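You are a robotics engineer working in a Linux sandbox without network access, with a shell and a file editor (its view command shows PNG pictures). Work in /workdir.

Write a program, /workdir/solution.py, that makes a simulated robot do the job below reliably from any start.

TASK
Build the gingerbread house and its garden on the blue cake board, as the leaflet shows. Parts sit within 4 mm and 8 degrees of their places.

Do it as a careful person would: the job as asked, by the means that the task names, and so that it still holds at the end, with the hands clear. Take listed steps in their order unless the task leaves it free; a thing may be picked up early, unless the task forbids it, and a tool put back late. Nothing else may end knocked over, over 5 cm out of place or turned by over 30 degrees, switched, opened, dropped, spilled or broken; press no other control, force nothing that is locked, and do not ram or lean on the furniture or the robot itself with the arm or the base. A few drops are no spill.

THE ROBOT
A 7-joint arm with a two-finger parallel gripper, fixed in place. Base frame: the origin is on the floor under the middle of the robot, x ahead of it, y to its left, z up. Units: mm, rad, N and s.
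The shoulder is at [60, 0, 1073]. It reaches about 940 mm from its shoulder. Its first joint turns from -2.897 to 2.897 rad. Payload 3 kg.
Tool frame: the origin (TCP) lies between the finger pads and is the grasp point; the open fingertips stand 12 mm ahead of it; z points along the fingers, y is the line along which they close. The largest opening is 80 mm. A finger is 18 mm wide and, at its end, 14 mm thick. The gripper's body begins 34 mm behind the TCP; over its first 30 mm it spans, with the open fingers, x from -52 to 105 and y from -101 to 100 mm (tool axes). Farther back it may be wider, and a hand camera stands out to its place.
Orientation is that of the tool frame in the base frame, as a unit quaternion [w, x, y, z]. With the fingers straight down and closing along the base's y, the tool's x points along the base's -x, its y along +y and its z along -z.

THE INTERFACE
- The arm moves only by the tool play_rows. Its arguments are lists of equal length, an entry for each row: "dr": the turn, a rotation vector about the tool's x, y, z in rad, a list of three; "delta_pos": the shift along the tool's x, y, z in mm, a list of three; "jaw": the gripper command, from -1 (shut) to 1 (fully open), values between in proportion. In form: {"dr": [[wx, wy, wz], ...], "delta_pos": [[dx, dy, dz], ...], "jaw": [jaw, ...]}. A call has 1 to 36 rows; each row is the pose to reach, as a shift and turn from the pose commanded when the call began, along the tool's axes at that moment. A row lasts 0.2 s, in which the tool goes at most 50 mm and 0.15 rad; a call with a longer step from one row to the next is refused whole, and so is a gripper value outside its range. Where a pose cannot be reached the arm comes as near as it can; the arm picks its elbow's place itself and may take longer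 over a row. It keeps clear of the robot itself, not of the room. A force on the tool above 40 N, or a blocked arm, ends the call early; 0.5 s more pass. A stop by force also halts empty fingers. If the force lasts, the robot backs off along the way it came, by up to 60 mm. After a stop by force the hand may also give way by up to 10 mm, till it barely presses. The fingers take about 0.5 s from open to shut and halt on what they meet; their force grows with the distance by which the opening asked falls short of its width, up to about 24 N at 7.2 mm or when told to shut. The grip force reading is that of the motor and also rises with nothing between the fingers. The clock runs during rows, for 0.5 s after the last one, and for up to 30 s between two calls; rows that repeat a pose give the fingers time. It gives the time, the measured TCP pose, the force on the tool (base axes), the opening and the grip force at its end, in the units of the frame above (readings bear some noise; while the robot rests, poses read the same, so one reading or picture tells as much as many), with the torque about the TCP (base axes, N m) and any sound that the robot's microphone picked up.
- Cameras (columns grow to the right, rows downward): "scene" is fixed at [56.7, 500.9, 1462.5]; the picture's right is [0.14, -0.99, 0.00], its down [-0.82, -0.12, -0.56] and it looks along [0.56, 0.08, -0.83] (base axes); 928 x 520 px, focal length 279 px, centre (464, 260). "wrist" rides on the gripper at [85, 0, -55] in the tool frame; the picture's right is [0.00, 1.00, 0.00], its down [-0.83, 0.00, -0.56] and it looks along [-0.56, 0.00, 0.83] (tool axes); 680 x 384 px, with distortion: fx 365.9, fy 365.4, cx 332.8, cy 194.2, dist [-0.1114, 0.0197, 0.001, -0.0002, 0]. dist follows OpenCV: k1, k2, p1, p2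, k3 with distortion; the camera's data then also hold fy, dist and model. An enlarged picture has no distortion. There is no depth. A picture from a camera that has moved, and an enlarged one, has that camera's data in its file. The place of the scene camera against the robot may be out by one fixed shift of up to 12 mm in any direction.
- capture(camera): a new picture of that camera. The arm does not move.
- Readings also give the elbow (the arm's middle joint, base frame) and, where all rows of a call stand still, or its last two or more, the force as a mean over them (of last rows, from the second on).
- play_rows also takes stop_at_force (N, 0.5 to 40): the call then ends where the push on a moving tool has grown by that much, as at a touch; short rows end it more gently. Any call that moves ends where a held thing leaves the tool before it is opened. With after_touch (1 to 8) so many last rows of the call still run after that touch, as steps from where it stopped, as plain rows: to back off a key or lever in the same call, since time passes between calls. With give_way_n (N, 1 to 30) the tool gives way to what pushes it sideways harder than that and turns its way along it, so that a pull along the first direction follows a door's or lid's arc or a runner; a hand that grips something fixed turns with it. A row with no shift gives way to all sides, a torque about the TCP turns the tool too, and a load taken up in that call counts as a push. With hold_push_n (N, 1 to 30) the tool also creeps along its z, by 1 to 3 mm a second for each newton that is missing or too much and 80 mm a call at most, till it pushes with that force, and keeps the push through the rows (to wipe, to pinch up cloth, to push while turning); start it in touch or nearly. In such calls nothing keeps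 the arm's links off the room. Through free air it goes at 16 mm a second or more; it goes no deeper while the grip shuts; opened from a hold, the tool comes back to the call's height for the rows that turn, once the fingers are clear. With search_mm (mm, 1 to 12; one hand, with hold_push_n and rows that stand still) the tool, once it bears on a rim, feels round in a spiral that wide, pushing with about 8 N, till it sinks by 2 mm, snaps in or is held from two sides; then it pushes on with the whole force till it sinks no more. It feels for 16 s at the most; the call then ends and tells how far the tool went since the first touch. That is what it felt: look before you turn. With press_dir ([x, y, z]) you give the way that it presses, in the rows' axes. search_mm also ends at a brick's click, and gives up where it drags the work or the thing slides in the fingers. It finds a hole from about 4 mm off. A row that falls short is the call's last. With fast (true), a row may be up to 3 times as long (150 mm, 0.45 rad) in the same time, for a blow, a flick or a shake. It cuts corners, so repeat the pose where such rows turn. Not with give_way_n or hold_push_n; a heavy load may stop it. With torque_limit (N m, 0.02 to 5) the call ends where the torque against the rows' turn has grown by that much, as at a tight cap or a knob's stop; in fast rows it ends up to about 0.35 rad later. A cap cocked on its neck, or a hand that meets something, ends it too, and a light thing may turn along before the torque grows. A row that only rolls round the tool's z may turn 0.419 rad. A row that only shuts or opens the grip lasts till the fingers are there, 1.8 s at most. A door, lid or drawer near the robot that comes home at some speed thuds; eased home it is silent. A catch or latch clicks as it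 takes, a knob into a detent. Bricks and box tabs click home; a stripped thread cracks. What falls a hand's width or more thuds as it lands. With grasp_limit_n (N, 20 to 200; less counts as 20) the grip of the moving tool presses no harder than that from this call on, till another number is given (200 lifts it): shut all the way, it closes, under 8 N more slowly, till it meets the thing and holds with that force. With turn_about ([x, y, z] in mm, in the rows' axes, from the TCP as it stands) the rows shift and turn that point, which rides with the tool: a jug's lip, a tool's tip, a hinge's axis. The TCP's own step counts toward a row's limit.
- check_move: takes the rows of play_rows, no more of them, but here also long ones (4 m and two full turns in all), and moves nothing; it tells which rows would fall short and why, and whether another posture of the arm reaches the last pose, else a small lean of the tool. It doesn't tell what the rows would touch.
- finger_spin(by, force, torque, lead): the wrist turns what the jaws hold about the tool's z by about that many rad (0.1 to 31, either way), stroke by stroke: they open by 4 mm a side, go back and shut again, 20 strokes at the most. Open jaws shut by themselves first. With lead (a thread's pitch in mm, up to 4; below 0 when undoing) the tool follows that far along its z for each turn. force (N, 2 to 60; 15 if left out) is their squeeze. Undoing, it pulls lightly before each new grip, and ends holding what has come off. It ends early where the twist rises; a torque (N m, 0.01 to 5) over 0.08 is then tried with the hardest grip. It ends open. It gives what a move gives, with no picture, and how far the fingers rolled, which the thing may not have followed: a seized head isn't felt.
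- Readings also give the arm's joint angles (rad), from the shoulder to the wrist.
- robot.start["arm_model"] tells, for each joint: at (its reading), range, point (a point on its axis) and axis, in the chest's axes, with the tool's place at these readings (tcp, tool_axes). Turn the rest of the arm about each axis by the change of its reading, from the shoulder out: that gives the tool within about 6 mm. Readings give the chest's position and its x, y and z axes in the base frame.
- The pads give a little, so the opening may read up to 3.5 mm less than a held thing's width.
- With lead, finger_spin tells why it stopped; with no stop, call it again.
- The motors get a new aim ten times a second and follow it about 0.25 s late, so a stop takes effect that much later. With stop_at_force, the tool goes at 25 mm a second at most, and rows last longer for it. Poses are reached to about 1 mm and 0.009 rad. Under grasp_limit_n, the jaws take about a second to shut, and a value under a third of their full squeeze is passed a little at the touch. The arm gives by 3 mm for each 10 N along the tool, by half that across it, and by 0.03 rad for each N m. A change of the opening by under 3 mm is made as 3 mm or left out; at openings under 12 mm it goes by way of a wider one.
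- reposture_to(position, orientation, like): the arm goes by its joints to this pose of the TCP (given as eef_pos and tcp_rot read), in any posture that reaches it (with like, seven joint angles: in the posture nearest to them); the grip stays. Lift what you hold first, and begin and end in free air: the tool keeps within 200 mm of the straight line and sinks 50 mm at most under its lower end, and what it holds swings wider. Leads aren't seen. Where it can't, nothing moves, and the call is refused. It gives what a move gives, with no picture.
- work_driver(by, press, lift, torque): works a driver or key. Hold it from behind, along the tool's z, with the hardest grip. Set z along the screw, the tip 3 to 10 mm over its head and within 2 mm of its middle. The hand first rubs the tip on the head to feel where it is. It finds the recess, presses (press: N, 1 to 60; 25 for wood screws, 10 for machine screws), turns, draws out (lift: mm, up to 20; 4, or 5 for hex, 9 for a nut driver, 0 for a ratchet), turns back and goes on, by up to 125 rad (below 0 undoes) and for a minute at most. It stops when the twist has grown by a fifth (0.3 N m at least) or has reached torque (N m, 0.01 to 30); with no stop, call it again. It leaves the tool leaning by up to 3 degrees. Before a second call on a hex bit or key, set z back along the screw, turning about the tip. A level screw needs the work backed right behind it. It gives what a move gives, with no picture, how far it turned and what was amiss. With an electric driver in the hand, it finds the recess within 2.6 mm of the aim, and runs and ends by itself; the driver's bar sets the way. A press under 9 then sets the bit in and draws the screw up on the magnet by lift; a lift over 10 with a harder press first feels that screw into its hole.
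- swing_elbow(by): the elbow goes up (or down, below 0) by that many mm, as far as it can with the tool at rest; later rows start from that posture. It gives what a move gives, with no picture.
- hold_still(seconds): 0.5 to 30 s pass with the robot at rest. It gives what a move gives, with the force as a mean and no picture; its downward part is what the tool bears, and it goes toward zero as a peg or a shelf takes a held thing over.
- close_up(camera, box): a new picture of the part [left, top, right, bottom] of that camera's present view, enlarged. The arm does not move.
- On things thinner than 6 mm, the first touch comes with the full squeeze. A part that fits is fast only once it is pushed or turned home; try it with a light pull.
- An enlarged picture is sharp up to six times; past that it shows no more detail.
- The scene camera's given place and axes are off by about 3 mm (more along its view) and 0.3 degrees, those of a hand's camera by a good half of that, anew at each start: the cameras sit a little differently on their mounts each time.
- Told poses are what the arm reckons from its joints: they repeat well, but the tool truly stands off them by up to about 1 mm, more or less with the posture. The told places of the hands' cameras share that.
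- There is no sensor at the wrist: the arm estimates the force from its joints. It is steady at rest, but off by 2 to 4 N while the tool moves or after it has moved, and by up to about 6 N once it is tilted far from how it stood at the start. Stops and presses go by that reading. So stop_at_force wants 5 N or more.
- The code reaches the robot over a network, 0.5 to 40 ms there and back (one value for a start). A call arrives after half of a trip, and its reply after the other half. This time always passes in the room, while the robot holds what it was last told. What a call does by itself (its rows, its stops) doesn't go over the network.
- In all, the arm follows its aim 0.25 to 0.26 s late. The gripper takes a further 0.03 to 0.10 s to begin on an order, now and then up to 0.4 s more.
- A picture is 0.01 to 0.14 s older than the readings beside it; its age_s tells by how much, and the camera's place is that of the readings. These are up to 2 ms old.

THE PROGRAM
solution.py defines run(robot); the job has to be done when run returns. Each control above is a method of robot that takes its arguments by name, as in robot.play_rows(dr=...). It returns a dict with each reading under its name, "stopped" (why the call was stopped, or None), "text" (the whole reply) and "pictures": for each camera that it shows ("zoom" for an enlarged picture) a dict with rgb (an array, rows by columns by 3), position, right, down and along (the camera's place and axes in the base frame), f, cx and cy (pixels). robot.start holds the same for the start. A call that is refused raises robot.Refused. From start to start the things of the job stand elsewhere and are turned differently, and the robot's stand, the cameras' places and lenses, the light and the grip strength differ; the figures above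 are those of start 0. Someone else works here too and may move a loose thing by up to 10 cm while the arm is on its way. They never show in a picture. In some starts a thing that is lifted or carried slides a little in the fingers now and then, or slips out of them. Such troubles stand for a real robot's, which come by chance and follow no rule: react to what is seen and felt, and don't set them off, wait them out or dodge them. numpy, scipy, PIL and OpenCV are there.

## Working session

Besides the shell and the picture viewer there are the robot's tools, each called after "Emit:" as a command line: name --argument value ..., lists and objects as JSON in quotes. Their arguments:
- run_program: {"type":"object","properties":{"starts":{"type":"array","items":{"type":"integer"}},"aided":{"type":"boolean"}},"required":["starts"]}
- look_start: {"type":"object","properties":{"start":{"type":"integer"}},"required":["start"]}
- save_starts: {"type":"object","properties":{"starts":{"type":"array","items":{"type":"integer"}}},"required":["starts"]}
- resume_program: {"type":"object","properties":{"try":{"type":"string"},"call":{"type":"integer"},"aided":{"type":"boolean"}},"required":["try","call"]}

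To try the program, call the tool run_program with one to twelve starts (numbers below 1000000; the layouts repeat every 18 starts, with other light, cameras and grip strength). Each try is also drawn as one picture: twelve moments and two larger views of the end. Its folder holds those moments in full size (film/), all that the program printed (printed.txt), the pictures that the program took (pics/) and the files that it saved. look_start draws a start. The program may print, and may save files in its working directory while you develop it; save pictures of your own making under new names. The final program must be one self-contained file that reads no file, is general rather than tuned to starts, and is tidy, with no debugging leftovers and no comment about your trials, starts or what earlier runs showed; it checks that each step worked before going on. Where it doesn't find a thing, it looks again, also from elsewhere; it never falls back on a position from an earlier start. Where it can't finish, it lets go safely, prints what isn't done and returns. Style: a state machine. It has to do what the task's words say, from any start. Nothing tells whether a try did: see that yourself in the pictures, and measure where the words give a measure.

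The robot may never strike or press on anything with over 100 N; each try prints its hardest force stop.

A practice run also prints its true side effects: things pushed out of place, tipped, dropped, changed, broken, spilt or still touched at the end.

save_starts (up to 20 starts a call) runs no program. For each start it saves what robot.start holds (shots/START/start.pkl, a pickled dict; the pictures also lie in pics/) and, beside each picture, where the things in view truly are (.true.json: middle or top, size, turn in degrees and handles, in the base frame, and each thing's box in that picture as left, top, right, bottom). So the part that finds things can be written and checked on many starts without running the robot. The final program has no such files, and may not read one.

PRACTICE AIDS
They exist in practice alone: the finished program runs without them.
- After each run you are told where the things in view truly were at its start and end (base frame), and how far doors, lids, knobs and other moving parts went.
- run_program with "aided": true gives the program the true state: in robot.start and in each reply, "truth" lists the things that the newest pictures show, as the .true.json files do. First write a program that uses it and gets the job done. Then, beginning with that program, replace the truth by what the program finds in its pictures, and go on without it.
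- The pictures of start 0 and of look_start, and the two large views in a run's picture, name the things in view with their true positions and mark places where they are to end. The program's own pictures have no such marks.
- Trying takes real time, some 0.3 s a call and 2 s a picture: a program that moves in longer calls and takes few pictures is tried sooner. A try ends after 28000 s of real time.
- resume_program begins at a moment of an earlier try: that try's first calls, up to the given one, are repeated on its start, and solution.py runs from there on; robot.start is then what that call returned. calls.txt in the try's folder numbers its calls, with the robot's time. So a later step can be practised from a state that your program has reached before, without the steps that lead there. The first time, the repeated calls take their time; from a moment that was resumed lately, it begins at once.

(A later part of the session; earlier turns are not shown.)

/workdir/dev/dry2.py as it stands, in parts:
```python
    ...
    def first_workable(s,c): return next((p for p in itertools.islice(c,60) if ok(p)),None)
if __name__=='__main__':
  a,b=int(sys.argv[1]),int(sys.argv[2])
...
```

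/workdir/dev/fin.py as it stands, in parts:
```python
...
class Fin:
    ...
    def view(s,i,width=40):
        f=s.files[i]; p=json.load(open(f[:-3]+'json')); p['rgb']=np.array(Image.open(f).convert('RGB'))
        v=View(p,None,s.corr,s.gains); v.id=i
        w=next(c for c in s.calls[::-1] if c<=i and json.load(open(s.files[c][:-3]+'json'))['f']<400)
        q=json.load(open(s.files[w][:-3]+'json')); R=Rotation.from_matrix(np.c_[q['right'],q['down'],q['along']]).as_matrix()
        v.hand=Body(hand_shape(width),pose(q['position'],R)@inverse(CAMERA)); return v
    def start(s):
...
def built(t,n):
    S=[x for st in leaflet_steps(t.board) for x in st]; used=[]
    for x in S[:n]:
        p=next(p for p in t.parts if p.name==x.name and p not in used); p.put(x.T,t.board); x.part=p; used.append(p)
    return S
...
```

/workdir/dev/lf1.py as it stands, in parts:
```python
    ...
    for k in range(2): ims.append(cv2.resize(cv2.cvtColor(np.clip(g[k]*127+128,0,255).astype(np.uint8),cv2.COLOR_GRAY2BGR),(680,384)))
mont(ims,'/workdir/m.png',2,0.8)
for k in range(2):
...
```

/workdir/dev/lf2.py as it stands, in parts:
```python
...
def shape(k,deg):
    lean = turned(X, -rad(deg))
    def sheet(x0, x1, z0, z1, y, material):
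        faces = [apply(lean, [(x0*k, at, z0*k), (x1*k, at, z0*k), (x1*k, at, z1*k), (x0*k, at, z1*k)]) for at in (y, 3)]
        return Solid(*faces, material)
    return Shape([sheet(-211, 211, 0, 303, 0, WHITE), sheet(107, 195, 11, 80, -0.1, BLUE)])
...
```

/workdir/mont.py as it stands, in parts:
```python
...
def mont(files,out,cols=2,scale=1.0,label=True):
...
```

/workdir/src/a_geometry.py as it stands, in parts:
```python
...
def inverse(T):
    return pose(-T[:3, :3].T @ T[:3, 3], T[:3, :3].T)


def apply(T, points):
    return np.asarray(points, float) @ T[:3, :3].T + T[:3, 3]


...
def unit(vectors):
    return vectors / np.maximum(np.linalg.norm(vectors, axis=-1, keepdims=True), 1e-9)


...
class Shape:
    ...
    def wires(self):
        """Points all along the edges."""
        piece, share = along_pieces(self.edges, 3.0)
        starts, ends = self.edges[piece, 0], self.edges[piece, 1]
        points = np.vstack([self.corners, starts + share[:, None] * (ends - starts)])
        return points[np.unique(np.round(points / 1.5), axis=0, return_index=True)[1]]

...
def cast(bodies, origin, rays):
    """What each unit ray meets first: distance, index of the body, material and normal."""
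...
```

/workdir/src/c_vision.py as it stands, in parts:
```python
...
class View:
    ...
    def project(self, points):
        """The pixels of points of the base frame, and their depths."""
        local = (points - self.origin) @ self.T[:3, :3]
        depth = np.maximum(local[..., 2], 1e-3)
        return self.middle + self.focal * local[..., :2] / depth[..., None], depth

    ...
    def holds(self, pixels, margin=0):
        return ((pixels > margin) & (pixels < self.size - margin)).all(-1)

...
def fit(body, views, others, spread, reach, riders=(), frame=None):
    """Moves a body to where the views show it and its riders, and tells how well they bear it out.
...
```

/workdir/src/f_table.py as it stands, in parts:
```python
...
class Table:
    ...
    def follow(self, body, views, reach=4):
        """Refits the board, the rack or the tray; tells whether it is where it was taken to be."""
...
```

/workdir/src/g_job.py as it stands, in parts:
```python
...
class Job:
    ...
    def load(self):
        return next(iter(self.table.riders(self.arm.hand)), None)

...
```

Emit:
run_program --starts '[312,313,314,315,316,317,318,319,320,321,322,323]'

```text
start 312: the program ran to its end; ended at 1299 s after 845 calls; force stops 0; side effects: none; picture: runs/063_start312/film.png
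truly, at the start (base frame, mm): cake board middle [476.0, 472.0, 754.0], turned -47.0 degrees; gingerbread gable middle [331.0, 740.0, 802.0], turned -42.0 degrees; gingerbread wall middle [239.0, 751.0, 779.0], turned -42.0 degrees; gingerbread roof middle [708.0, 345.0, 757.0], turned -43.0 degrees; dark tree biscuit middle [151.0, 687.0, 785.0], turned -42.0 degrees; pale tree biscuit middle [186.0, 727.0, 789.0], turned -42.0 degrees; fence wafer middle [115.0, 648.0, 767.0], turned -42.0 degrees; candy stick middle [276.0, 576.0, 778.0], turned -42.0 degrees; gingerbread gable middle [336.0, 806.0, 802.0], turned -42.0 degrees; gingerbread wall middle [323.0, 676.0, 779.0], turned -42.0 degrees; gingerbread roof middle [789.0, 270.0, 757.0], turned -43.0 degrees; dark tree biscuit middle [218.0, 628.0, 785.0], turned -42.0 degrees; pale tree biscuit middle [253.0, 667.0, 789.0], turned -42.0 degrees; fence wafer middle [183.0, 588.0, 767.0], turned -42.0 degrees; candy stick middle [311.0, 615.0, 778.0], turned -42.0 degrees; chocolate door middle [241.0, 536.0, 773.0], turned -42.0 degrees
truly, at the end (base frame, mm): cake board middle [476.0, 472.0, 754.0], turned -47.0 degrees; gingerbread gable middle [475.0, 471.0, 806.0], turned -47.0 degrees; gingerbread wall middle [471.0, 538.0, 783.0], turned 43.0 degrees; gingerbread roof middle [535.0, 469.0, 843.0], turned -48.0 degrees; dark tree biscuit middle [386.0, 535.0, 789.0], turned 43.0 degrees; pale tree biscuit middle [386.0, 535.0, 793.0], turned -47.0 degrees; fence wafer middle [461.0, 352.0, 771.0], turned 132.0 degrees; candy stick middle [392.0, 428.0, 782.0], turned -163.0 degrees; gingerbread gable middle [537.0, 527.0, 806.0], turned -47.0 degrees; gingerbread roof middle [478.0, 531.0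, 843.0], turned 132.0 degrees; dark tree biscuit middle [530.0, 376.0, 789.0], turned -138.0 degrees; pale tree biscuit middle [529.0, 377.0, 793.0], turned -48.0 degrees; fence wafer middle [355.0, 468.0, 771.0], turned 132.0 degrees; candy stick middle [425.0, 392.0, 782.0], turned -115.0 degrees; chocolate door middle [460.0, 458.0, 777.0], turned 133.0 degrees; biscuit chimney middle [507.0, 500.0, 877.0], turned 132.0 degrees
The house and its garden are built.

start 313: the program ran to its end; ended at 1259 s after 812 calls; force stops 0; side effects: none; picture: runs/063_start313/film.png
truly, at the start (base frame, mm): cake board middle [491.0, 336.0, 754.0], turned -45.0 degrees; gingerbread gable middle [324.0, 587.0, 802.0], turned -49.0 degrees; gingerbread wall middle [234.0, 610.0, 779.0], turned -49.0 degrees; gingerbread roof middle [736.0, 202.0, 757.0], turned -50.0 degrees; dark tree biscuit middle [138.0, 559.0, 785.0], turned -49.0 degrees; pale tree biscuit middle [178.0, 594.0, 789.0], turned -49.0 degrees; fence wafer middle [98.0, 524.0, 767.0], turned -49.0 degrees; candy stick middle [248.0, 432.0, 778.0], turned -49.0 degrees; gingerbread gable middle [338.0, 652.0, 802.0], turned -49.0 degrees; gingerbread wall middle [307.0, 526.0, 779.0], turned -49.0 degrees; gingerbread roof middle [807.0, 118.0, 757.0], turned -50.0 degrees; dark tree biscuit middle [197.0, 491.0, 785.0], turned -49.0 degrees; pale tree biscuit middle [237.0, 526.0, 789.0], turned -49.0 degrees; fence wafer middle [157.0, 456.0, 767.0], turned -49.0 degrees; candy stick middle [288.0, 467.0, 778.0], turned -49.0 degrees; chocolate door middle [208.0, 397.0, 773.0], turned -49.0 degrees
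truly, at the end (base frame, mm): cake board middle [491.0, 336.0, 754.0], turned -45.0 degrees; gingerbread gable middle [490.0, 335.0, 806.0], turned -45.0 degrees; gingerbread wall middle [484.0, 402.0, 783.0], turned -135.0 degrees; gingerbread roof middle [549.0, 335.0, 843.0], turned -45.0 degrees; dark tree biscuit middle [549.0, 243.0, 789.0], turned -135.0 degrees; pale tree biscuit middle [398.0, 395.0, 793.0], turned 135.0 degrees; fence wafer middle [481.0, 216.0, 771.0], turned 135.0 degrees; candy stick middle [409.0, 288.0, 782.0], turned 46.0 degrees; gingerbread gable middle [549.0, 394.0, 806.0], turned -45.0 degrees; gingerbread roof middle [490.0, 394.0, 843.0], turned 135.0 degrees; dark tree biscuit middle [398.0, 395.0, 789.0], turned 45.0 degrees; pale tree biscuit middle [549.0, 243.0, 793.0], turned 135.0 degrees; fence wafer middle [371.0, 327.0, 771.0], turned 135.0 degrees; candy stick middle [443.0, 254.0, 782.0], turned -135.0 degrees; chocolate door middle [476.0, 321.0, 777.0], turned 135.0 degrees; biscuit chimney middle [520.0, 365.0, 877.0], turned 135.0 degrees
The house and its garden are built.

start 314: the program ran to its end; ended at 1348 s after 843 calls; force stops 0; side effects: none; picture: runs/063_start314/film.png
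truly, at the start (base frame, mm): cake board middle [464.0, 373.0, 754.0], turned 133.0 degrees; gingerbread gable middle [286.0, 636.0, 802.0], turned -38.0 degrees; gingerbread wall middle [194.0, 641.0, 779.0], turned -38.0 degrees; gingerbread roof middle [690.0, 232.0, 757.0], turned -51.0 degrees; dark tree biscuit middle [109.0, 573.0, 785.0], turned -38.0 degrees; pale tree biscuit middle [142.0, 614.0, 789.0], turned -38.0 degrees; fence wafer middle [77.0, 531.0, 767.0], turned -38.0 degrees; candy stick middle [241.0, 469.0, 778.0], turned -38.0 degrees; gingerbread gable middle [288.0, 702.0, 802.0], turned -38.0 degrees; gingerbread wall middle [282.0, 572.0, 779.0], turned -38.0 degrees; gingerbread roof middle [759.0, 146.0, 757.0], turned -51.0 degrees; dark tree biscuit middle [180.0, 517.0, 785.0], turned -38.0 degrees; pale tree biscuit middle [213.0, 559.0, 789.0], turned -38.0 degrees; fence wafer middle [147.0, 475.0, 767.0], turned -38.0 degrees; candy stick middle [274.0, 510.0, 778.0], turned -38.0 degrees; chocolate door middle [209.0, 427.0, 773.0], turned -38.0 degrees
truly, at the end (base frame, mm): cake board middle [464.0, 373.0, 754.0], turned 133.0 degrees; gingerbread gable middle [466.0, 375.0, 806.0], turned -47.0 degrees; gingerbread roof middle [406.0, 376.0, 843.0], turned 133.0 degrees; dark tree biscuit middle [556.0, 312.0, 789.0], turned -137.0 degrees; pale tree biscuit middle [556.0, 312.0, 793.0], turned -47.0 degrees; fence wafer middle [479.0, 493.0, 771.0], turned 133.0 degrees; candy stick middle [548.0, 418.0, 782.0], turned -25.0 degrees; gingerbread gable middle [404.0, 318.0, 806.0], turned -47.0 degrees; gingerbread roof middle [463.0, 315.0, 843.0], turned -47.0 degrees; dark tree biscuit middle [410.0, 469.0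, 789.0], turned 42.0 degrees; pale tree biscuit middle [410.0, 469.0, 793.0], turned -48.0 degrees; fence wafer middle [585.0, 378.0, 771.0], turned 133.0 degrees; candy stick middle [516.0, 453.0, 782.0], turned 91.0 degrees; chocolate door middle [480.0, 389.0, 777.0], turned -47.0 degrees; biscuit chimney middle [434.0, 345.0, 877.0], turned -47.0 degrees; gumdrop middle [534.0, 375.0, 765.0], turned -71.0 degrees
The house and its garden are built.

start 315: the program ran to its end; ended at 1301 s after 864 calls; force stops 0; side effects: none; picture: runs/063_start315/film.png
truly, at the start (base frame, mm): cake board middle [527.0, 301.0, 754.0], turned -45.0 degrees; gingerbread gable middle [366.0, 542.0, 802.0], turned -45.0 degrees; gingerbread wall middle [274.0, 559.0, 779.0], turned -45.0 degrees; gingerbread roof middle [752.0, 175.0, 757.0], turned -44.0 degrees; dark tree biscuit middle [182.0, 501.0, 785.0], turned -45.0 degrees; pale tree biscuit middle [220.0, 538.0, 789.0], turned -45.0 degrees; fence wafer middle [145.0, 463.0, 767.0], turned -45.0 degrees; candy stick middle [301.0, 382.0, 778.0], turned -45.0 degrees; gingerbread gable middle [375.0, 608.0, 802.0], turned -45.0 degrees; gingerbread wall middle [354.0, 479.0, 779.0], turned -45.0 degrees; gingerbread roof middle [772.0, 32.0, 757.0], turned -43.0 degrees; dark tree biscuit middle [246.0, 437.0, 785.0], turned -45.0 degrees; pale tree biscuit middle [284.0, 474.0, 789.0], turned -45.0 degrees; fence wafer middle [209.0, 400.0, 767.0], turned -45.0 degrees; candy stick middle [339.0, 419.0, 778.0], turned -45.0 degrees; chocolate door middle [264.0, 344.0, 773.0], turned -45.0 degrees
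truly, at the end (base frame, mm): cake board middle [527.0, 301.0, 754.0], turned -45.0 degrees; gingerbread gable middle [526.0, 300.0, 806.0], turned -45.0 degrees; gingerbread roof middle [526.0, 359.0, 843.0], turned 135.0 degrees; dark tree biscuit middle [585.0, 207.0, 789.0], turned -135.0 degrees; pale tree biscuit middle [433.0, 358.0, 793.0], turned 134.0 degrees; fence wafer middle [517.0, 180.0, 771.0], turned 135.0 degrees; candy stick middle [478.0, 219.0, 782.0], turned -179.0 degrees; gingerbread gable middle [585.0, 358.0, 806.0], turned -45.0 degrees; gingerbread wall middle [592.0, 292.0, 783.0], turned -135.0 degrees; gingerbread roof middle [585.0, 299.0, 843.0], turned -45.0 degrees; dark tree biscuit middle [433.0, 358.0, 789.0], turned 45.0 degrees; pale tree biscuit middle [585.0, 206.0, 793.0], turned 133.0 degrees; fence wafer middle [407.0, 291.0, 771.0], turned 135.0 degrees; candy stick middle [445.0, 253.0, 782.0], turned -71.0 degrees; chocolate door middle [512.0, 285.0, 777.0], turned 135.0 degrees; biscuit chimney middle [556.0, 329.0, 877.0], turned -45.0 degrees
The house and its garden are built.

start 316: the program ran to its end; ended at 1384 s after 867 calls; force stops 0; side effects: none; picture: runs/063_start316/film.png
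truly, at the start (base frame, mm): cake board middle [568.0, 442.0, 754.0], turned 42.0 degrees; gingerbread gable middle [435.0, 695.0, 802.0], turned -53.0 degrees; gingerbread wall middle [347.0, 723.0, 779.0], turned -53.0 degrees; gingerbread roof middle [819.0, 305.0, 757.0], turned -46.0 degrees; dark tree biscuit middle [248.0, 679.0, 785.0], turned -53.0 degrees; pale tree biscuit middle [290.0, 711.0, 789.0], turned -53.0 degrees; fence wafer middle [205.0, 647.0, 767.0], turned -53.0 degrees; candy stick middle [349.0, 545.0, 778.0], turned -53.0 degrees; gingerbread gable middle [453.0, 758.0, 802.0], turned -53.0 degrees; gingerbread wall middle [414.0, 634.0, 779.0], turned -53.0 degrees; gingerbread roof middle [895.0, 226.0, 757.0], turned -46.0 degrees; dark tree biscuit middle [302.0, 607.0, 785.0], turned -53.0 degrees; pale tree biscuit middle [344.0, 639.0, 789.0], turned -53.0 degrees; fence wafer middle [259.0, 575.0, 767.0], turned -53.0 degrees; candy stick middle [391.0, 577.0, 778.0], turned -53.0 degrees; chocolate door middle [306.0, 513.0, 773.0], turned -53.0 degrees
truly, at the end (base frame, mm): cake board middle [568.0, 442.0, 754.0], turned 42.0 degrees; gingerbread gable middle [513.0, 503.0, 806.0], turned -138.0 degrees; gingerbread roof middle [510.0, 444.0, 843.0], turned -138.0 degrees; dark tree biscuit middle [664.0, 495.0, 789.0], turned -49.0 degrees; pale tree biscuit middle [506.0, 352.0, 793.0], turned 42.0 degrees; fence wafer middle [688.0, 426.0, 771.0], turned -138.0 degrees; candy stick middle [612.0, 357.0, 782.0], turned 175.0 degrees; gingerbread gable middle [569.0, 441.0, 806.0], turned -138.0 degrees; gingerbread wall middle [503.0, 438.0, 783.0], turned -48.0 degrees; gingerbread roof middle [574.0, 498.0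, 843.0], turned 42.0 degrees; dark tree biscuit middle [505.0, 352.0, 789.0], turned 132.0 degrees; pale tree biscuit middle [665.0, 495.0, 793.0], turned 41.0 degrees; fence wafer middle [572.0, 321.0, 771.0], turned -138.0 degrees; candy stick middle [647.0, 389.0, 782.0], turned 132.0 degrees; chocolate door middle [583.0, 426.0, 777.0], turned -138.0 degrees; biscuit chimney middle [541.0, 472.0, 877.0], turned -138.0 degrees
The house and its garden are built.

start 317: the program ran to its end; ended at 1344 s after 848 calls; force stops 0; side effects: none; picture: runs/063_start317/film.png
truly, at the start (base frame, mm): cake board middle [540.0, 401.0, 754.0], turned -42.0 degrees; gingerbread gable middle [380.0, 658.0, 802.0], turned -40.0 degrees; gingerbread wall middle [288.0, 667.0, 779.0], turned -40.0 degrees; gingerbread roof middle [801.0, 299.0, 757.0], turned -47.0 degrees; dark tree biscuit middle [201.0, 601.0, 785.0], turned -40.0 degrees; pale tree biscuit middle [236.0, 642.0, 789.0], turned -40.0 degrees; fence wafer middle [167.0, 560.0, 767.0], turned -40.0 degrees; candy stick middle [330.0, 493.0, 778.0], turned -40.0 degrees; gingerbread gable middle [384.0, 725.0, 802.0], turned -40.0 degrees; gingerbread wall middle [374.0, 595.0, 779.0], turned -40.0 degrees; gingerbread roof middle [877.0, 219.0, 757.0], turned -47.0 degrees; dark tree biscuit middle [270.0, 543.0, 785.0], turned -40.0 degrees; pale tree biscuit middle [304.0, 584.0, 789.0], turned -40.0 degrees; fence wafer middle [236.0, 502.0, 767.0], turned -40.0 degrees; candy stick middle [364.0, 533.0, 778.0], turned -40.0 degrees; chocolate door middle [296.0, 452.0, 773.0], turned -40.0 degrees
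truly, at the end (base frame, mm): cake board middle [540.0, 401.0, 754.0], turned -42.0 degrees; gingerbread gable middle [539.0, 400.0, 806.0], turned -42.0 degrees; gingerbread wall middle [529.0, 466.0, 783.0], turned -132.0 degrees; gingerbread roof middle [598.0, 403.0, 843.0], turned -41.0 degrees; dark tree biscuit middle [444.0, 453.0, 789.0], turned 48.0 degrees; pale tree biscuit middle [603.0, 311.0, 793.0], turned 138.0 degrees; fence wafer middle [537.0, 281.0, 771.0], turned 138.0 degrees; candy stick middle [497.0, 317.0, 782.0], turned -109.0 degrees; gingerbread gable middle [595.0, 463.0, 806.0], turned -42.0 degrees; gingerbread roof middle [538.0, 461.0, 843.0], turned 139.0 degrees; dark tree biscuit middle [604.0, 311.0, 789.0], turned 48.0 degrees; pale tree biscuit middle [443.0, 453.0, 793.0], turned 138.0 degrees; fence wafer middle [420.0, 385.0, 771.0], turned 138.0 degrees; candy stick middle [461.0, 349.0, 782.0], turned 49.0 degrees; chocolate door middle [526.0, 385.0, 777.0], turned 138.0 degrees; biscuit chimney middle [567.0, 431.0, 877.0], turned 139.0 degrees
The house and its garden are built.

start 318: the program ran to its end; ended at 1309 s after 881 calls; force stops 0; side effects: none; picture: runs/063_start318/film.png
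truly, at the start (base frame, mm): cake board middle [423.0, 475.0, 754.0], turned -49.0 degrees; gingerbread gable middle [256.0, 719.0, 802.0], turned -47.0 degrees; gingerbread wall middle [165.0, 739.0, 779.0], turned -47.0 degrees; gingerbread roof middle [637.0, 346.0, 757.0], turned -44.0 degrees; dark tree biscuit middle [71.0, 685.0, 785.0], turned -47.0 degrees; pale tree biscuit middle [110.0, 721.0, 789.0], turned -47.0 degrees; fence wafer middle [33.0, 648.0, 767.0], turned -47.0 degrees; candy stick middle [186.0, 561.0, 778.0], turned -47.0 degrees; gingerbread gable middle [268.0, 785.0, 802.0], turned -47.0 degrees; gingerbread wall middle [242.0, 657.0, 779.0], turned -47.0 degrees; gingerbread roof middle [716.0, 270.0, 757.0], turned -44.0 degrees; dark tree biscuit middle [133.0, 619.0, 785.0], turned -47.0 degrees; pale tree biscuit middle [171.0, 655.0, 789.0], turned -47.0 degrees; fence wafer middle [94.0, 582.0, 767.0], turned -47.0 degrees; candy stick middle [225.0, 597.0, 778.0], turned -47.0 degrees; chocolate door middle [147.0, 525.0, 773.0], turned -47.0 degrees
truly, at the end (base frame, mm): cake board middle [423.0, 475.0, 754.0], turned -49.0 degrees; gingerbread gable middle [422.0, 473.0, 806.0], turned -49.0 degrees; gingerbread roof middle [481.0, 470.0, 843.0], turned -49.0 degrees; dark tree biscuit middle [334.0, 538.0, 789.0], turned -139.0 degrees; pale tree biscuit middle [334.0, 538.0, 793.0], turned -49.0 degrees; fence wafer middle [406.0, 355.0, 771.0], turned 131.0 degrees; candy stick middle [338.0, 432.0, 782.0], turned 19.0 degrees; gingerbread gable middle [485.0, 529.0, 806.0], turned -48.0 degrees; gingerbread roof middle [426.0, 533.0, 843.0], turned 131.0 degrees; dark tree biscuit middle [475.0, 379.0,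 789.0], turned -139.0 degrees; pale tree biscuit middle [476.0, 378.0, 793.0], turned -49.0 degrees; fence wafer middle [302.0, 473.0, 771.0], turned -49.0 degrees; candy stick middle [370.0, 396.0, 782.0], turned 18.0 degrees; chocolate door middle [407.0, 460.0, 777.0], turned 131.0 degrees; biscuit chimney middle [454.0, 502.0, 877.0], turned 131.0 degrees; gumdrop middle [355.0, 475.0, 765.0], turned 84.0 degrees
The house and its garden are built.

start 319: the program ran to its end; ended at 1504 s after 929 calls; force stops 0; side effects: none; picture: runs/063_start319/film.png
truly, at the start (base frame, mm): cake board middle [510.0, 302.0, 754.0], turned -48.0 degrees; gingerbread gable middle [366.0, 542.0, 802.0], turned -45.0 degrees; gingerbread wall middle [274.0, 559.0, 779.0], turned -45.0 degrees; gingerbread roof middle [746.0, 174.0, 757.0], turned -47.0 degrees; dark tree biscuit middle [182.0, 501.0, 785.0], turned -45.0 degrees; pale tree biscuit middle [220.0, 538.0, 789.0], turned -45.0 degrees; fence wafer middle [145.0, 463.0, 767.0], turned -45.0 degrees; candy stick middle [301.0, 382.0, 778.0], turned -45.0 degrees; gingerbread gable middle [375.0, 608.0, 802.0], turned -45.0 degrees; gingerbread wall middle [354.0, 479.0, 779.0], turned -45.0 degrees; gingerbread roof middle [821.0, 94.0, 757.0], turned -47.0 degrees; dark tree biscuit middle [246.0, 437.0, 785.0], turned -45.0 degrees; pale tree biscuit middle [284.0, 474.0, 789.0], turned -45.0 degrees; fence wafer middle [209.0, 400.0, 767.0], turned -45.0 degrees; candy stick middle [339.0, 419.0, 778.0], turned -45.0 degrees; chocolate door middle [264.0, 344.0, 773.0], turned -45.0 degrees
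truly, at the end (base frame, mm): cake board middle [510.0, 302.0, 754.0], turned -48.0 degrees; gingerbread gable middle [509.0, 301.0, 806.0], turned -48.0 degrees; gingerbread wall middle [506.0, 367.0, 783.0], turned -138.0 degrees; gingerbread roof middle [513.0, 361.0, 843.0], turned 132.0 degrees; dark tree biscuit middle [564.0, 206.0, 789.0], turned -139.0 degrees; pale tree biscuit middle [564.0, 206.0, 793.0], turned 131.0 degrees; fence wafer middle [494.0, 183.0, 771.0], turned 132.0 degrees; candy stick middle [426.0, 258.0, 782.0], turned 154.0 degrees; gingerbread gable middle [571.0, 357.0, 806.0], turned -48.0 degrees; gingerbread roof middle [569.0, 299.0, 843.0], turned -48.0 degrees; dark tree biscuit middle [421.0, 365.0, 789.0], turned 42.0 degrees; pale tree biscuit middle [421.0, 365.0, 793.0], turned 132.0 degrees; fence wafer middle [390.0, 299.0, 771.0], turned -48.0 degrees; candy stick middle [458.0, 222.0, 782.0], turned 89.0 degrees; chocolate door middle [495.0, 288.0, 777.0], turned 132.0 degrees; biscuit chimney middle [540.0, 329.0, 877.0], turned -48.0 degrees
The house and its garden are built.

start 320: the program ran to its end; ended at 1366 s after 871 calls; force stops 0; side effects: none; picture: runs/063_start320/film.png
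truly, at the start (base frame, mm): cake board middle [455.0, 456.0, 754.0], turned 52.0 degrees; gingerbread gable middle [287.0, 687.0, 802.0], turned -46.0 degrees; gingerbread wall middle [196.0, 704.0, 779.0], turned -46.0 degrees; gingerbread roof middle [677.0, 316.0, 757.0], turned -45.0 degrees; dark tree biscuit middle [103.0, 647.0, 785.0], turned -46.0 degrees; pale tree biscuit middle [141.0, 684.0, 789.0], turned -46.0 degrees; fence wafer middle [65.0, 610.0, 767.0], turned -46.0 degrees; candy stick middle [221.0, 527.0, 778.0], turned -46.0 degrees; gingerbread gable middle [296.0, 752.0, 802.0], turned -46.0 degrees; gingerbread wall middle [274.0, 624.0, 779.0], turned -46.0 degrees; gingerbread roof middle [754.0, 237.0, 757.0], turned -45.0 degrees; dark tree biscuit middle [166.0, 583.0, 785.0], turned -46.0 degrees; pale tree biscuit middle [204.0, 620.0, 789.0], turned -46.0 degrees; fence wafer middle [128.0, 545.0, 767.0], turned -46.0 degrees; candy stick middle [259.0, 564.0, 778.0], turned -46.0 degrees; chocolate door middle [183.0, 490.0, 773.0], turned -46.0 degrees
truly, at the end (base frame, mm): cake board middle [455.0, 456.0, 754.0], turned 52.0 degrees; gingerbread gable middle [456.0, 455.0, 806.0], turned -128.0 degrees; gingerbread wall middle [391.0, 440.0, 783.0], turned -38.0 degrees; gingerbread roof middle [397.0, 447.0, 843.0], turned -128.0 degrees; dark tree biscuit middle [540.0, 525.0, 789.0], turned -38.0 degrees; pale tree biscuit middle [541.0, 525.0, 793.0], turned 52.0 degrees; fence wafer middle [575.0, 460.0, 771.0], turned -128.0 degrees; candy stick middle [512.0, 380.0, 782.0], turned -105.0 degrees; gingerbread gable middle [390.0, 506.0, 806.0], turned 52.0 degrees; gingerbread wall middle [455.0, 522.0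, 783.0], turned -38.0 degrees; gingerbread roof middle [449.0, 513.0, 843.0], turned 52.0 degrees; dark tree biscuit middle [408.0, 357.0, 789.0], turned 142.0 degrees; pale tree biscuit middle [408.0, 357.0, 793.0], turned -127.0 degrees; fence wafer middle [479.0, 338.0, 771.0], turned -128.0 degrees; candy stick middle [542.0, 417.0, 782.0], turned 8.0 degrees; chocolate door middle [471.0, 441.0, 777.0], turned -128.0 degrees
The house and its garden are built.

start 321: the program ran to its end; ended at 1662 s after 1059 calls; force stops 0; side effects: none; picture: runs/063_start321/film.png
truly, at the start (base frame, mm): cake board middle [440.0, 515.0, 754.0], turned -43.0 degrees; gingerbread gable middle [295.0, 756.0, 802.0], turned -47.0 degrees; gingerbread wall middle [205.0, 775.0, 779.0], turned -47.0 degrees; gingerbread roof middle [691.0, 378.0, 757.0], turned -43.0 degrees; dark tree biscuit middle [111.0, 719.0, 785.0], turned -47.0 degrees; pale tree biscuit middle [150.0, 756.0, 789.0], turned -47.0 degrees; fence wafer middle [73.0, 683.0, 767.0], turned -47.0 degrees; candy stick middle [227.0, 597.0, 778.0], turned -47.0 degrees; gingerbread gable middle [306.0, 821.0, 802.0], turned -47.0 degrees; gingerbread wall middle [282.0, 693.0, 779.0], turned -47.0 degrees; gingerbread roof middle [771.0, 303.0, 757.0], turned -43.0 degrees; dark tree biscuit middle [173.0, 654.0, 785.0], turned -47.0 degrees; pale tree biscuit middle [211.0, 690.0, 789.0], turned -47.0 degrees; fence wafer middle [135.0, 617.0, 767.0], turned -47.0 degrees; candy stick middle [265.0, 634.0, 778.0], turned -47.0 degrees; chocolate door middle [188.0, 561.0, 773.0], turned -47.0 degrees
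truly, at the end (base frame, mm): cake board middle [441.0, 515.0, 754.0], turned -43.0 degrees; gingerbread gable middle [440.0, 514.0, 806.0], turned -43.0 degrees; gingerbread wall middle [430.0, 579.0, 783.0], turned 47.0 degrees; gingerbread roof middle [499.0, 515.0, 843.0], turned -43.0 degrees; dark tree biscuit middle [346.0, 571.0, 789.0], turned -133.0 degrees; pale tree biscuit middle [345.0, 571.0, 793.0], turned -43.0 degrees; fence wafer middle [434.0, 395.0, 771.0], turned 137.0 degrees; candy stick middle [359.0, 465.0, 782.0], turned 24.0 degrees; gingerbread gable middle [497.0, 574.0, 806.0], turned -43.0 degrees; gingerbread roof middle [438.0, 573.0, 843.0], turned 137.0 degrees; dark tree biscuit middle [501.0, 423.0, 789.0], turned -133.0 degrees; pale tree biscuit middle [501.0, 423.0, 793.0], turned 136.0 degrees; fence wafer middle [321.0, 502.0, 771.0], turned 136.0 degrees; candy stick middle [395.0, 431.0, 782.0], turned -111.0 degrees; chocolate door middle [426.0, 500.0, 777.0], turned 136.0 degrees; biscuit chimney middle [468.0, 544.0, 877.0], turned 137.0 degrees
The house and its garden are built.

start 322: the program ran to its end; ended at 1346 s after 886 calls; force stops 0; side effects: none; picture: runs/063_start322/film.png
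truly, at the start (base frame, mm): cake board middle [498.0, 461.0, 754.0], turned -46.0 degrees; gingerbread gable middle [282.0, 695.0, 802.0], turned -44.0 degrees; gingerbread wall middle [190.0, 709.0, 779.0], turned -44.0 degrees; gingerbread roof middle [698.0, 311.0, 757.0], turned -46.0 degrees; dark tree biscuit middle [100.0, 649.0, 785.0], turned -44.0 degrees; pale tree biscuit middle [136.0, 688.0, 789.0], turned -44.0 degrees; fence wafer middle [63.0, 611.0, 767.0], turned -44.0 degrees; candy stick middle [221.0, 533.0, 778.0], turned -44.0 degrees; gingerbread gable middle [290.0, 761.0, 802.0], turned -44.0 degrees; gingerbread wall middle [271.0, 632.0, 779.0], turned -44.0 degrees; gingerbread roof middle [775.0, 232.0, 757.0], turned -46.0 degrees; dark tree biscuit middle [165.0, 587.0, 785.0], turned -44.0 degrees; pale tree biscuit middle [202.0, 625.0, 789.0], turned -44.0 degrees; fence wafer middle [128.0, 549.0, 767.0], turned -44.0 degrees; candy stick middle [258.0, 572.0, 778.0], turned -44.0 degrees; chocolate door middle [185.0, 495.0, 773.0], turned -44.0 degrees
truly, at the end (base frame, mm): cake board middle [498.0, 461.0, 754.0], turned -46.0 degrees; gingerbread gable middle [496.0, 460.0, 806.0], turned -47.0 degrees; gingerbread wall middle [492.0, 527.0, 783.0], turned -136.0 degrees; gingerbread roof middle [556.0, 458.0, 843.0], turned -47.0 degrees; dark tree biscuit middle [406.0, 522.0, 789.0], turned 43.0 degrees; pale tree biscuit middle [407.0, 522.0, 793.0], turned -47.0 degrees; fence wafer middle [377.0, 455.0, 771.0], turned 134.0 degrees; candy stick middle [448.0, 380.0, 782.0], turned -114.0 degrees; gingerbread gable middle [557.0, 518.0, 806.0], turned -46.0 degrees; gingerbread wall middle [562.0, 451.0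, 783.0], turned -136.0 degrees; gingerbread roof middle [498.0, 519.0, 843.0], turned 133.0 degrees; dark tree biscuit middle [553.0, 366.0, 789.0], turned -137.0 degrees; pale tree biscuit middle [553.0, 366.0, 793.0], turned 133.0 degrees; fence wafer middle [485.0, 342.0, 771.0], turned 133.0 degrees; candy stick middle [414.0, 415.0, 782.0], turned -69.0 degrees; chocolate door middle [482.0, 446.0, 777.0], turned 134.0 degrees
The house and its garden are built.

start 323: the program ran to its end; ended at 1327 s after 856 calls; force stops 0; side effects: none; picture: runs/063_start323/film.png
truly, at the start (base frame, mm): cake board middle [517.0, 428.0, 754.0], turned -40.0 degrees; gingerbread gable middle [324.0, 662.0, 802.0], turned -44.0 degrees; gingerbread wall middle [233.0, 677.0, 779.0], turned -44.0 degrees; gingerbread roof middle [725.0, 263.0, 757.0], turned -50.0 degrees; dark tree biscuit middle [142.0, 618.0, 785.0], turned -44.0 degrees; pale tree biscuit middle [179.0, 656.0, 789.0], turned -44.0 degrees; fence wafer middle [105.0, 580.0, 767.0], turned -44.0 degrees; candy stick middle [262.0, 500.0, 778.0], turned -44.0 degrees; gingerbread gable middle [333.0, 727.0, 802.0], turned -44.0 degrees; gingerbread wall middle [313.0, 599.0, 779.0], turned -44.0 degrees; gingerbread roof middle [796.0, 179.0, 757.0], turned -50.0 degrees; dark tree biscuit middle [206.0, 555.0, 785.0], turned -44.0 degrees; pale tree biscuit middle [243.0, 593.0, 789.0], turned -44.0 degrees; fence wafer middle [169.0, 517.0, 767.0], turned -44.0 degrees; candy stick middle [299.0, 538.0, 778.0], turned -44.0 degrees; chocolate door middle [225.0, 463.0, 773.0], turned -44.0 degrees
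truly, at the end (base frame, mm): cake board middle [517.0, 428.0, 754.0], turned -40.0 degrees; gingerbread gable middle [516.0, 427.0, 806.0], turned -40.0 degrees; gingerbread wall middle [504.0, 494.0, 783.0], turned -131.0 degrees; gingerbread roof middle [511.0, 486.0, 843.0], turned 140.0 degrees; dark tree biscuit middle [419.0, 478.0, 789.0], turned 50.0 degrees; pale tree biscuit middle [419.0, 478.0, 793.0], turned -40.0 degrees; fence wafer middle [517.0, 307.0, 771.0], turned 140.0 degrees; candy stick middle [439.0, 373.0, 782.0], turned 72.0 degrees; gingerbread gable middle [570.0, 491.0, 806.0], turned -40.0 degrees; gingerbread roof middle [575.0, 432.0, 843.0], turned -40.0 degrees; dark tree biscuit middle [582.0, 339.0, 789.0], turned -131.0 degrees; pale tree biscuit middle [581.0, 340.0, 793.0], turned 139.0 degrees; fence wafer middle [398.0, 409.0, 771.0], turned 140.0 degrees; candy stick middle [475.0, 343.0, 782.0], turned -132.0 degrees; chocolate door middle [504.0, 412.0, 777.0], turned 140.0 degrees; biscuit chimney middle [543.0, 459.0, 877.0], turned -40.0 degrees
The house and its garden are built.
```

```bash
cd /workdir; cmp solution.py /tmp/final_063.py && echo same; ls runs/063_start312/film; python3 -c "
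from PIL import Image;import glob
for f in sorted(glob.glob('runs/063_start312/film/*'))+['runs/063_start312/film.png']:
    if f.endswith('png'): print(f,Image.open(f).size)"
```

```text
same
00_0s.png
01_38s.png
02_93s.png
03_135s.png
04_200s.png
05_282s.png
06_452s.png
07_632s.png
08_822s.png
09_967s.png
10_1133s.png
11_1299s.png
runs/063_start312/film/00_0s.png (640, 400)
runs/063_start312/film/01_38s.png (640, 400)
runs/063_start312/film/02_93s.png (640, 400)
runs/063_start312/film/03_135s.png (640, 400)
runs/063_start312/film/04_200s.png (640, 400)
runs/063_start312/film/05_282s.png (640, 400)
runs/063_start312/film/06_452s.png (640, 400)
runs/063_start312/film/07_632s.png (640, 400)
runs/063_start312/film/08_822s.png (640, 400)
runs/063_start312/film/09_967s.png (640, 400)
runs/063_start312/film/10_1133s.png (640, 400)
runs/063_start312/film/11_1299s.png (640, 400)
runs/063_start312/film.png (1280, 1000)
```

View /workdir/runs/063_start321/film.png

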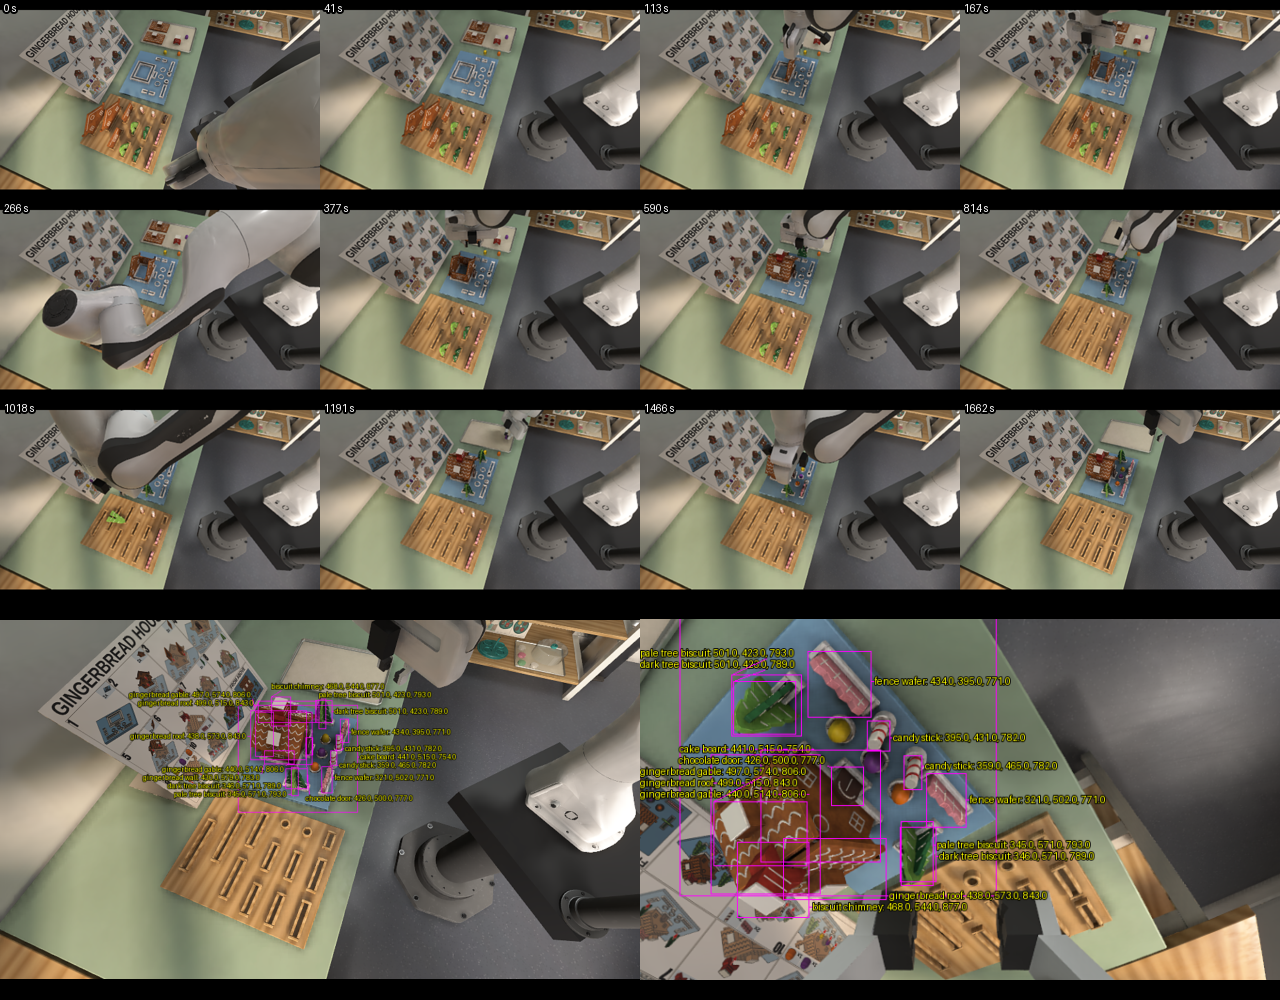

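```bash
cd /workdir; cat > dev/endchk.py <<'E'
"""free fits of every part in the last pictures of log-less runs, and crops of the garden"""
from fin import *
import multiprocessing as mp
def one(run):
    f=Fin(run); t=f.start(); S=built(t,18)
    whole=[c for c in f.calls[1:] if json.load(open(f.files[c][:-3]+'json'))['f']<400]
    V=[f.view(c,26) for c in whole[-8:]]
    late=V[-2:]
    for p in [s.part for s in S[-2:]]: pass
    t.follow(t.board,V[-4:],6)
    out=[]
    for s in S:
        if 'gumdrop' in s.name or s.name in('chimney',):
            p=s.part; p.T=s.T; su=fit(p,V,t.bodies,(3,3,3,0.1,0.1,0.1),5); l=inverse(s.T)@p.T
            off=p.centre-apply(s.T,p.shape.centre)
            out.append('%s %.2f d%.1f z%+.1f t%.0f'%(s.name[:3],su,np.linalg.norm(off),off[2],np.degrees(np.arccos(min(l[2,2],1)))))
    # crop: the two late views that show most of the gumdrops
    G=[s.part for s in S if 'gumdrop' in s.name]; mid=np.mean([g.centre for g in G],0)
    def vis(v):
        pts=np.vstack([apply(g.T,g.shape.wires[::4]) for g in G]); px,d=v.project(pts); sight=pts-v.origin
        free=cast([b for b in t.bodies if b not in G and b is not t.board]+[v.hand],v.origin,unit(sight))[0]>np.linalg.norm(sight,axis=1)
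        return (free&v.holds(px,5)).mean()
    v=max(V,key=vis); px,d=v.project(mid); h=int(75*v.focal/d); x,y=px.astype(int)
    im=cv2.copyMakeBorder(v.rgb[:,:,::-1],300,300,300,300,cv2.BORDER_CONSTANT)[y+300-h:y+300+h,x+300-h:x+300+h]
    im=cv2.resize(np.clip(im*1.25,0,255).astype(np.uint8),(380,380),interpolation=cv2.INTER_CUBIC); cv2.putText(im,run[-3:],(5,20),0,0.7,(0,255,255),2)
    return run,out,im
if __name__=='__main__':
    runs=[os.path.basename(d) for d in sorted(glob.glob(f'/workdir/runs/{sys.argv[1]}_start*'))]; ims=[]
    with mp.Pool(2) as p:
        for run,out,im in p.imap(one,runs): print(run,' | '.join(out),flush=True); ims.append(im)
    mont(ims,'/workdir/m.png',4,1.0)
E
time OMP_NUM_THREADS=1 timeout 570 ./py endchk.py 063
python3 - <<'E'
import numpy as np
# board x,y,yaw ; roofs ; chimney  (from the end truth of run 063)
D={312:((476,472,-47),(535,469),(478,531),(507,500)),313:((491,336,-45),(549,335),(490,394),(520,365)),314:((464,373,133),(406,376),(463,315),(434,345)),
315:((527,301,-45),(526,359),(585,299),(556,329)),316:((568,442,42),(510,444),(574,498),(541,472)),317:((540,401,-42),(598,403),(538,461),(567,431)),
318:((423,475,-49),(481,470),(426,533),(454,502)),319:((510,302,-48),(513,361),(569,299),(540,329)),320:((455,456,52),(397,447),(449,513),None),
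321:((441,515,-43),(499,515),(438,573),(468,544)),322:((498,461,-46),(556,458),(498,519),None),323:((517,428,-40),(511,486),(575,432),(543,459))}
for k,(b,*P) in D.items():
    a=np.radians(b[2]); R=np.array([[np.cos(a),np.sin(a)],[-np.sin(a),np.cos(a)]])
    print(k,[None if p is None else (R@(np.array(p)-b[:2])-[0,40.5]).round(1).tolist() for p in P])
E
```

```text
063_start312 chi 0.82 d1.6 z+0.4 t2 | ora 0.52 d1.0 z-0.6 t6 | pur 0.71 d1.0 z-0.2 t4 | yel 0.92 d0.8 z+0.6 t1
063_start313 chi 0.79 d1.2 z+0.9 t0 | ora 0.77 d1.3 z-0.6 t4 | pur 0.81 d0.4 z-0.1 t1 | yel 0.90 d0.9 z-0.2 t2
063_start314 chi 0.80 d1.3 z+0.6 t0 | ora 0.82 d0.6 z+0.3 t2 | pur 0.76 d0.5 z+0.0 t1 | yel 0.71 d0.9 z+0.4 t2
063_start315 chi 0.79 d0.5 z+0.3 t2 | ora 0.84 d1.3 z+1.3 t1 | pur 0.51 d1.1 z-0.0 t1 | yel 0.71 d0.4 z-0.2 t2
063_start316 chi 0.78 d1.7 z+0.1 t1 | ora 0.60 d0.6 z+0.3 t2 | pur 0.42 d0.7 z-0.4 t3 | yel 0.87 d0.9 z-0.1 t1
063_start317 chi 0.78 d0.5 z+0.0 t1 | ora 0.74 d0.7 z+0.4 t1 | pur 0.71 d1.0 z+0.9 t6 | yel 0.85 d1.1 z-0.8 t1
063_start318 chi 0.69 d1.5 z+0.7 t0 | ora 0.69 d1.6 z+1.3 t2 | pur 0.47 d1.7 z+1.3 t5 | yel 0.87 d0.6 z+0.3 t5
063_start319 chi 0.75 d1.2 z+0.6 t0 | ora 0.77 d1.3 z-0.4 t4 | pur 0.81 d1.3 z-0.8 t1 | yel 0.85 d0.7 z-0.5 t1
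063_start320 chi 0.54 d0.8 z+0.1 t3 | ora 0.74 d1.1 z+0.4 t5 | pur 0.48 d0.6 z-0.5 t1 | yel 0.68 d0.8 z-0.5 t4
063_start321 chi 0.61 d1.1 z+0.8 t3 | ora 0.63 d0.7 z+0.2 t3 | pur 0.72 d0.4 z-0.2 t2 | yel 0.91 d0.4 z+0.1 t3
063_start322 chi 0.81 d0.8 z-0.2 t1 | ora 0.78 d0.9 z-0.4 t3 | pur 0.81 d2.0 z-1.8 t9 | yel 0.83 d0.8 z-0.5 t1
063_start323 chi 0.73 d1.2 z+0.4 t3 | ora 0.59 d1.2 z-0.5 t4 | pur 0.72 d1.2 z-0.5 t5 | yel 0.92 d0.4 z+0.3 t2
312 [[42.4, 0.6], [-41.8, 1.2], [0.7, 1.3]]
313 [[41.7, -0.2], [-41.7, -0.2], [0.0, 0.5]]
314 [[41.7, -0.1], [-41.7, -0.2], [-0.0, 0.5]]
315 [[-41.7, -0.2], [42.4, -0.9], [0.7, -0.2]]
316 [[-41.8, -0.2], [41.9, -2.9], [0.0, -0.1]]
317 [[41.8, -0.2], [-41.6, 2.8], [-0.0, -0.1]]
318 [[41.8, -0.0], [-41.8, -0.2], [-0.0, 0.6]]
319 [[-41.8, 1.2], [41.7, 1.3], [0.0, -0.1]]
320 [[-42.8, -0.3], [41.2, -0.7], None]
321 [[42.4, -0.9], [-41.7, -0.1], [-0.0, -0.9]]
322 [[42.4, -0.9], [-41.7, -0.2], None]
323 [[-41.9, 0.1], [41.9, -0.2], [-0.0, -0.0]]
real	3m10.349s
user	6m13.348s
sys	0m1.936s
```

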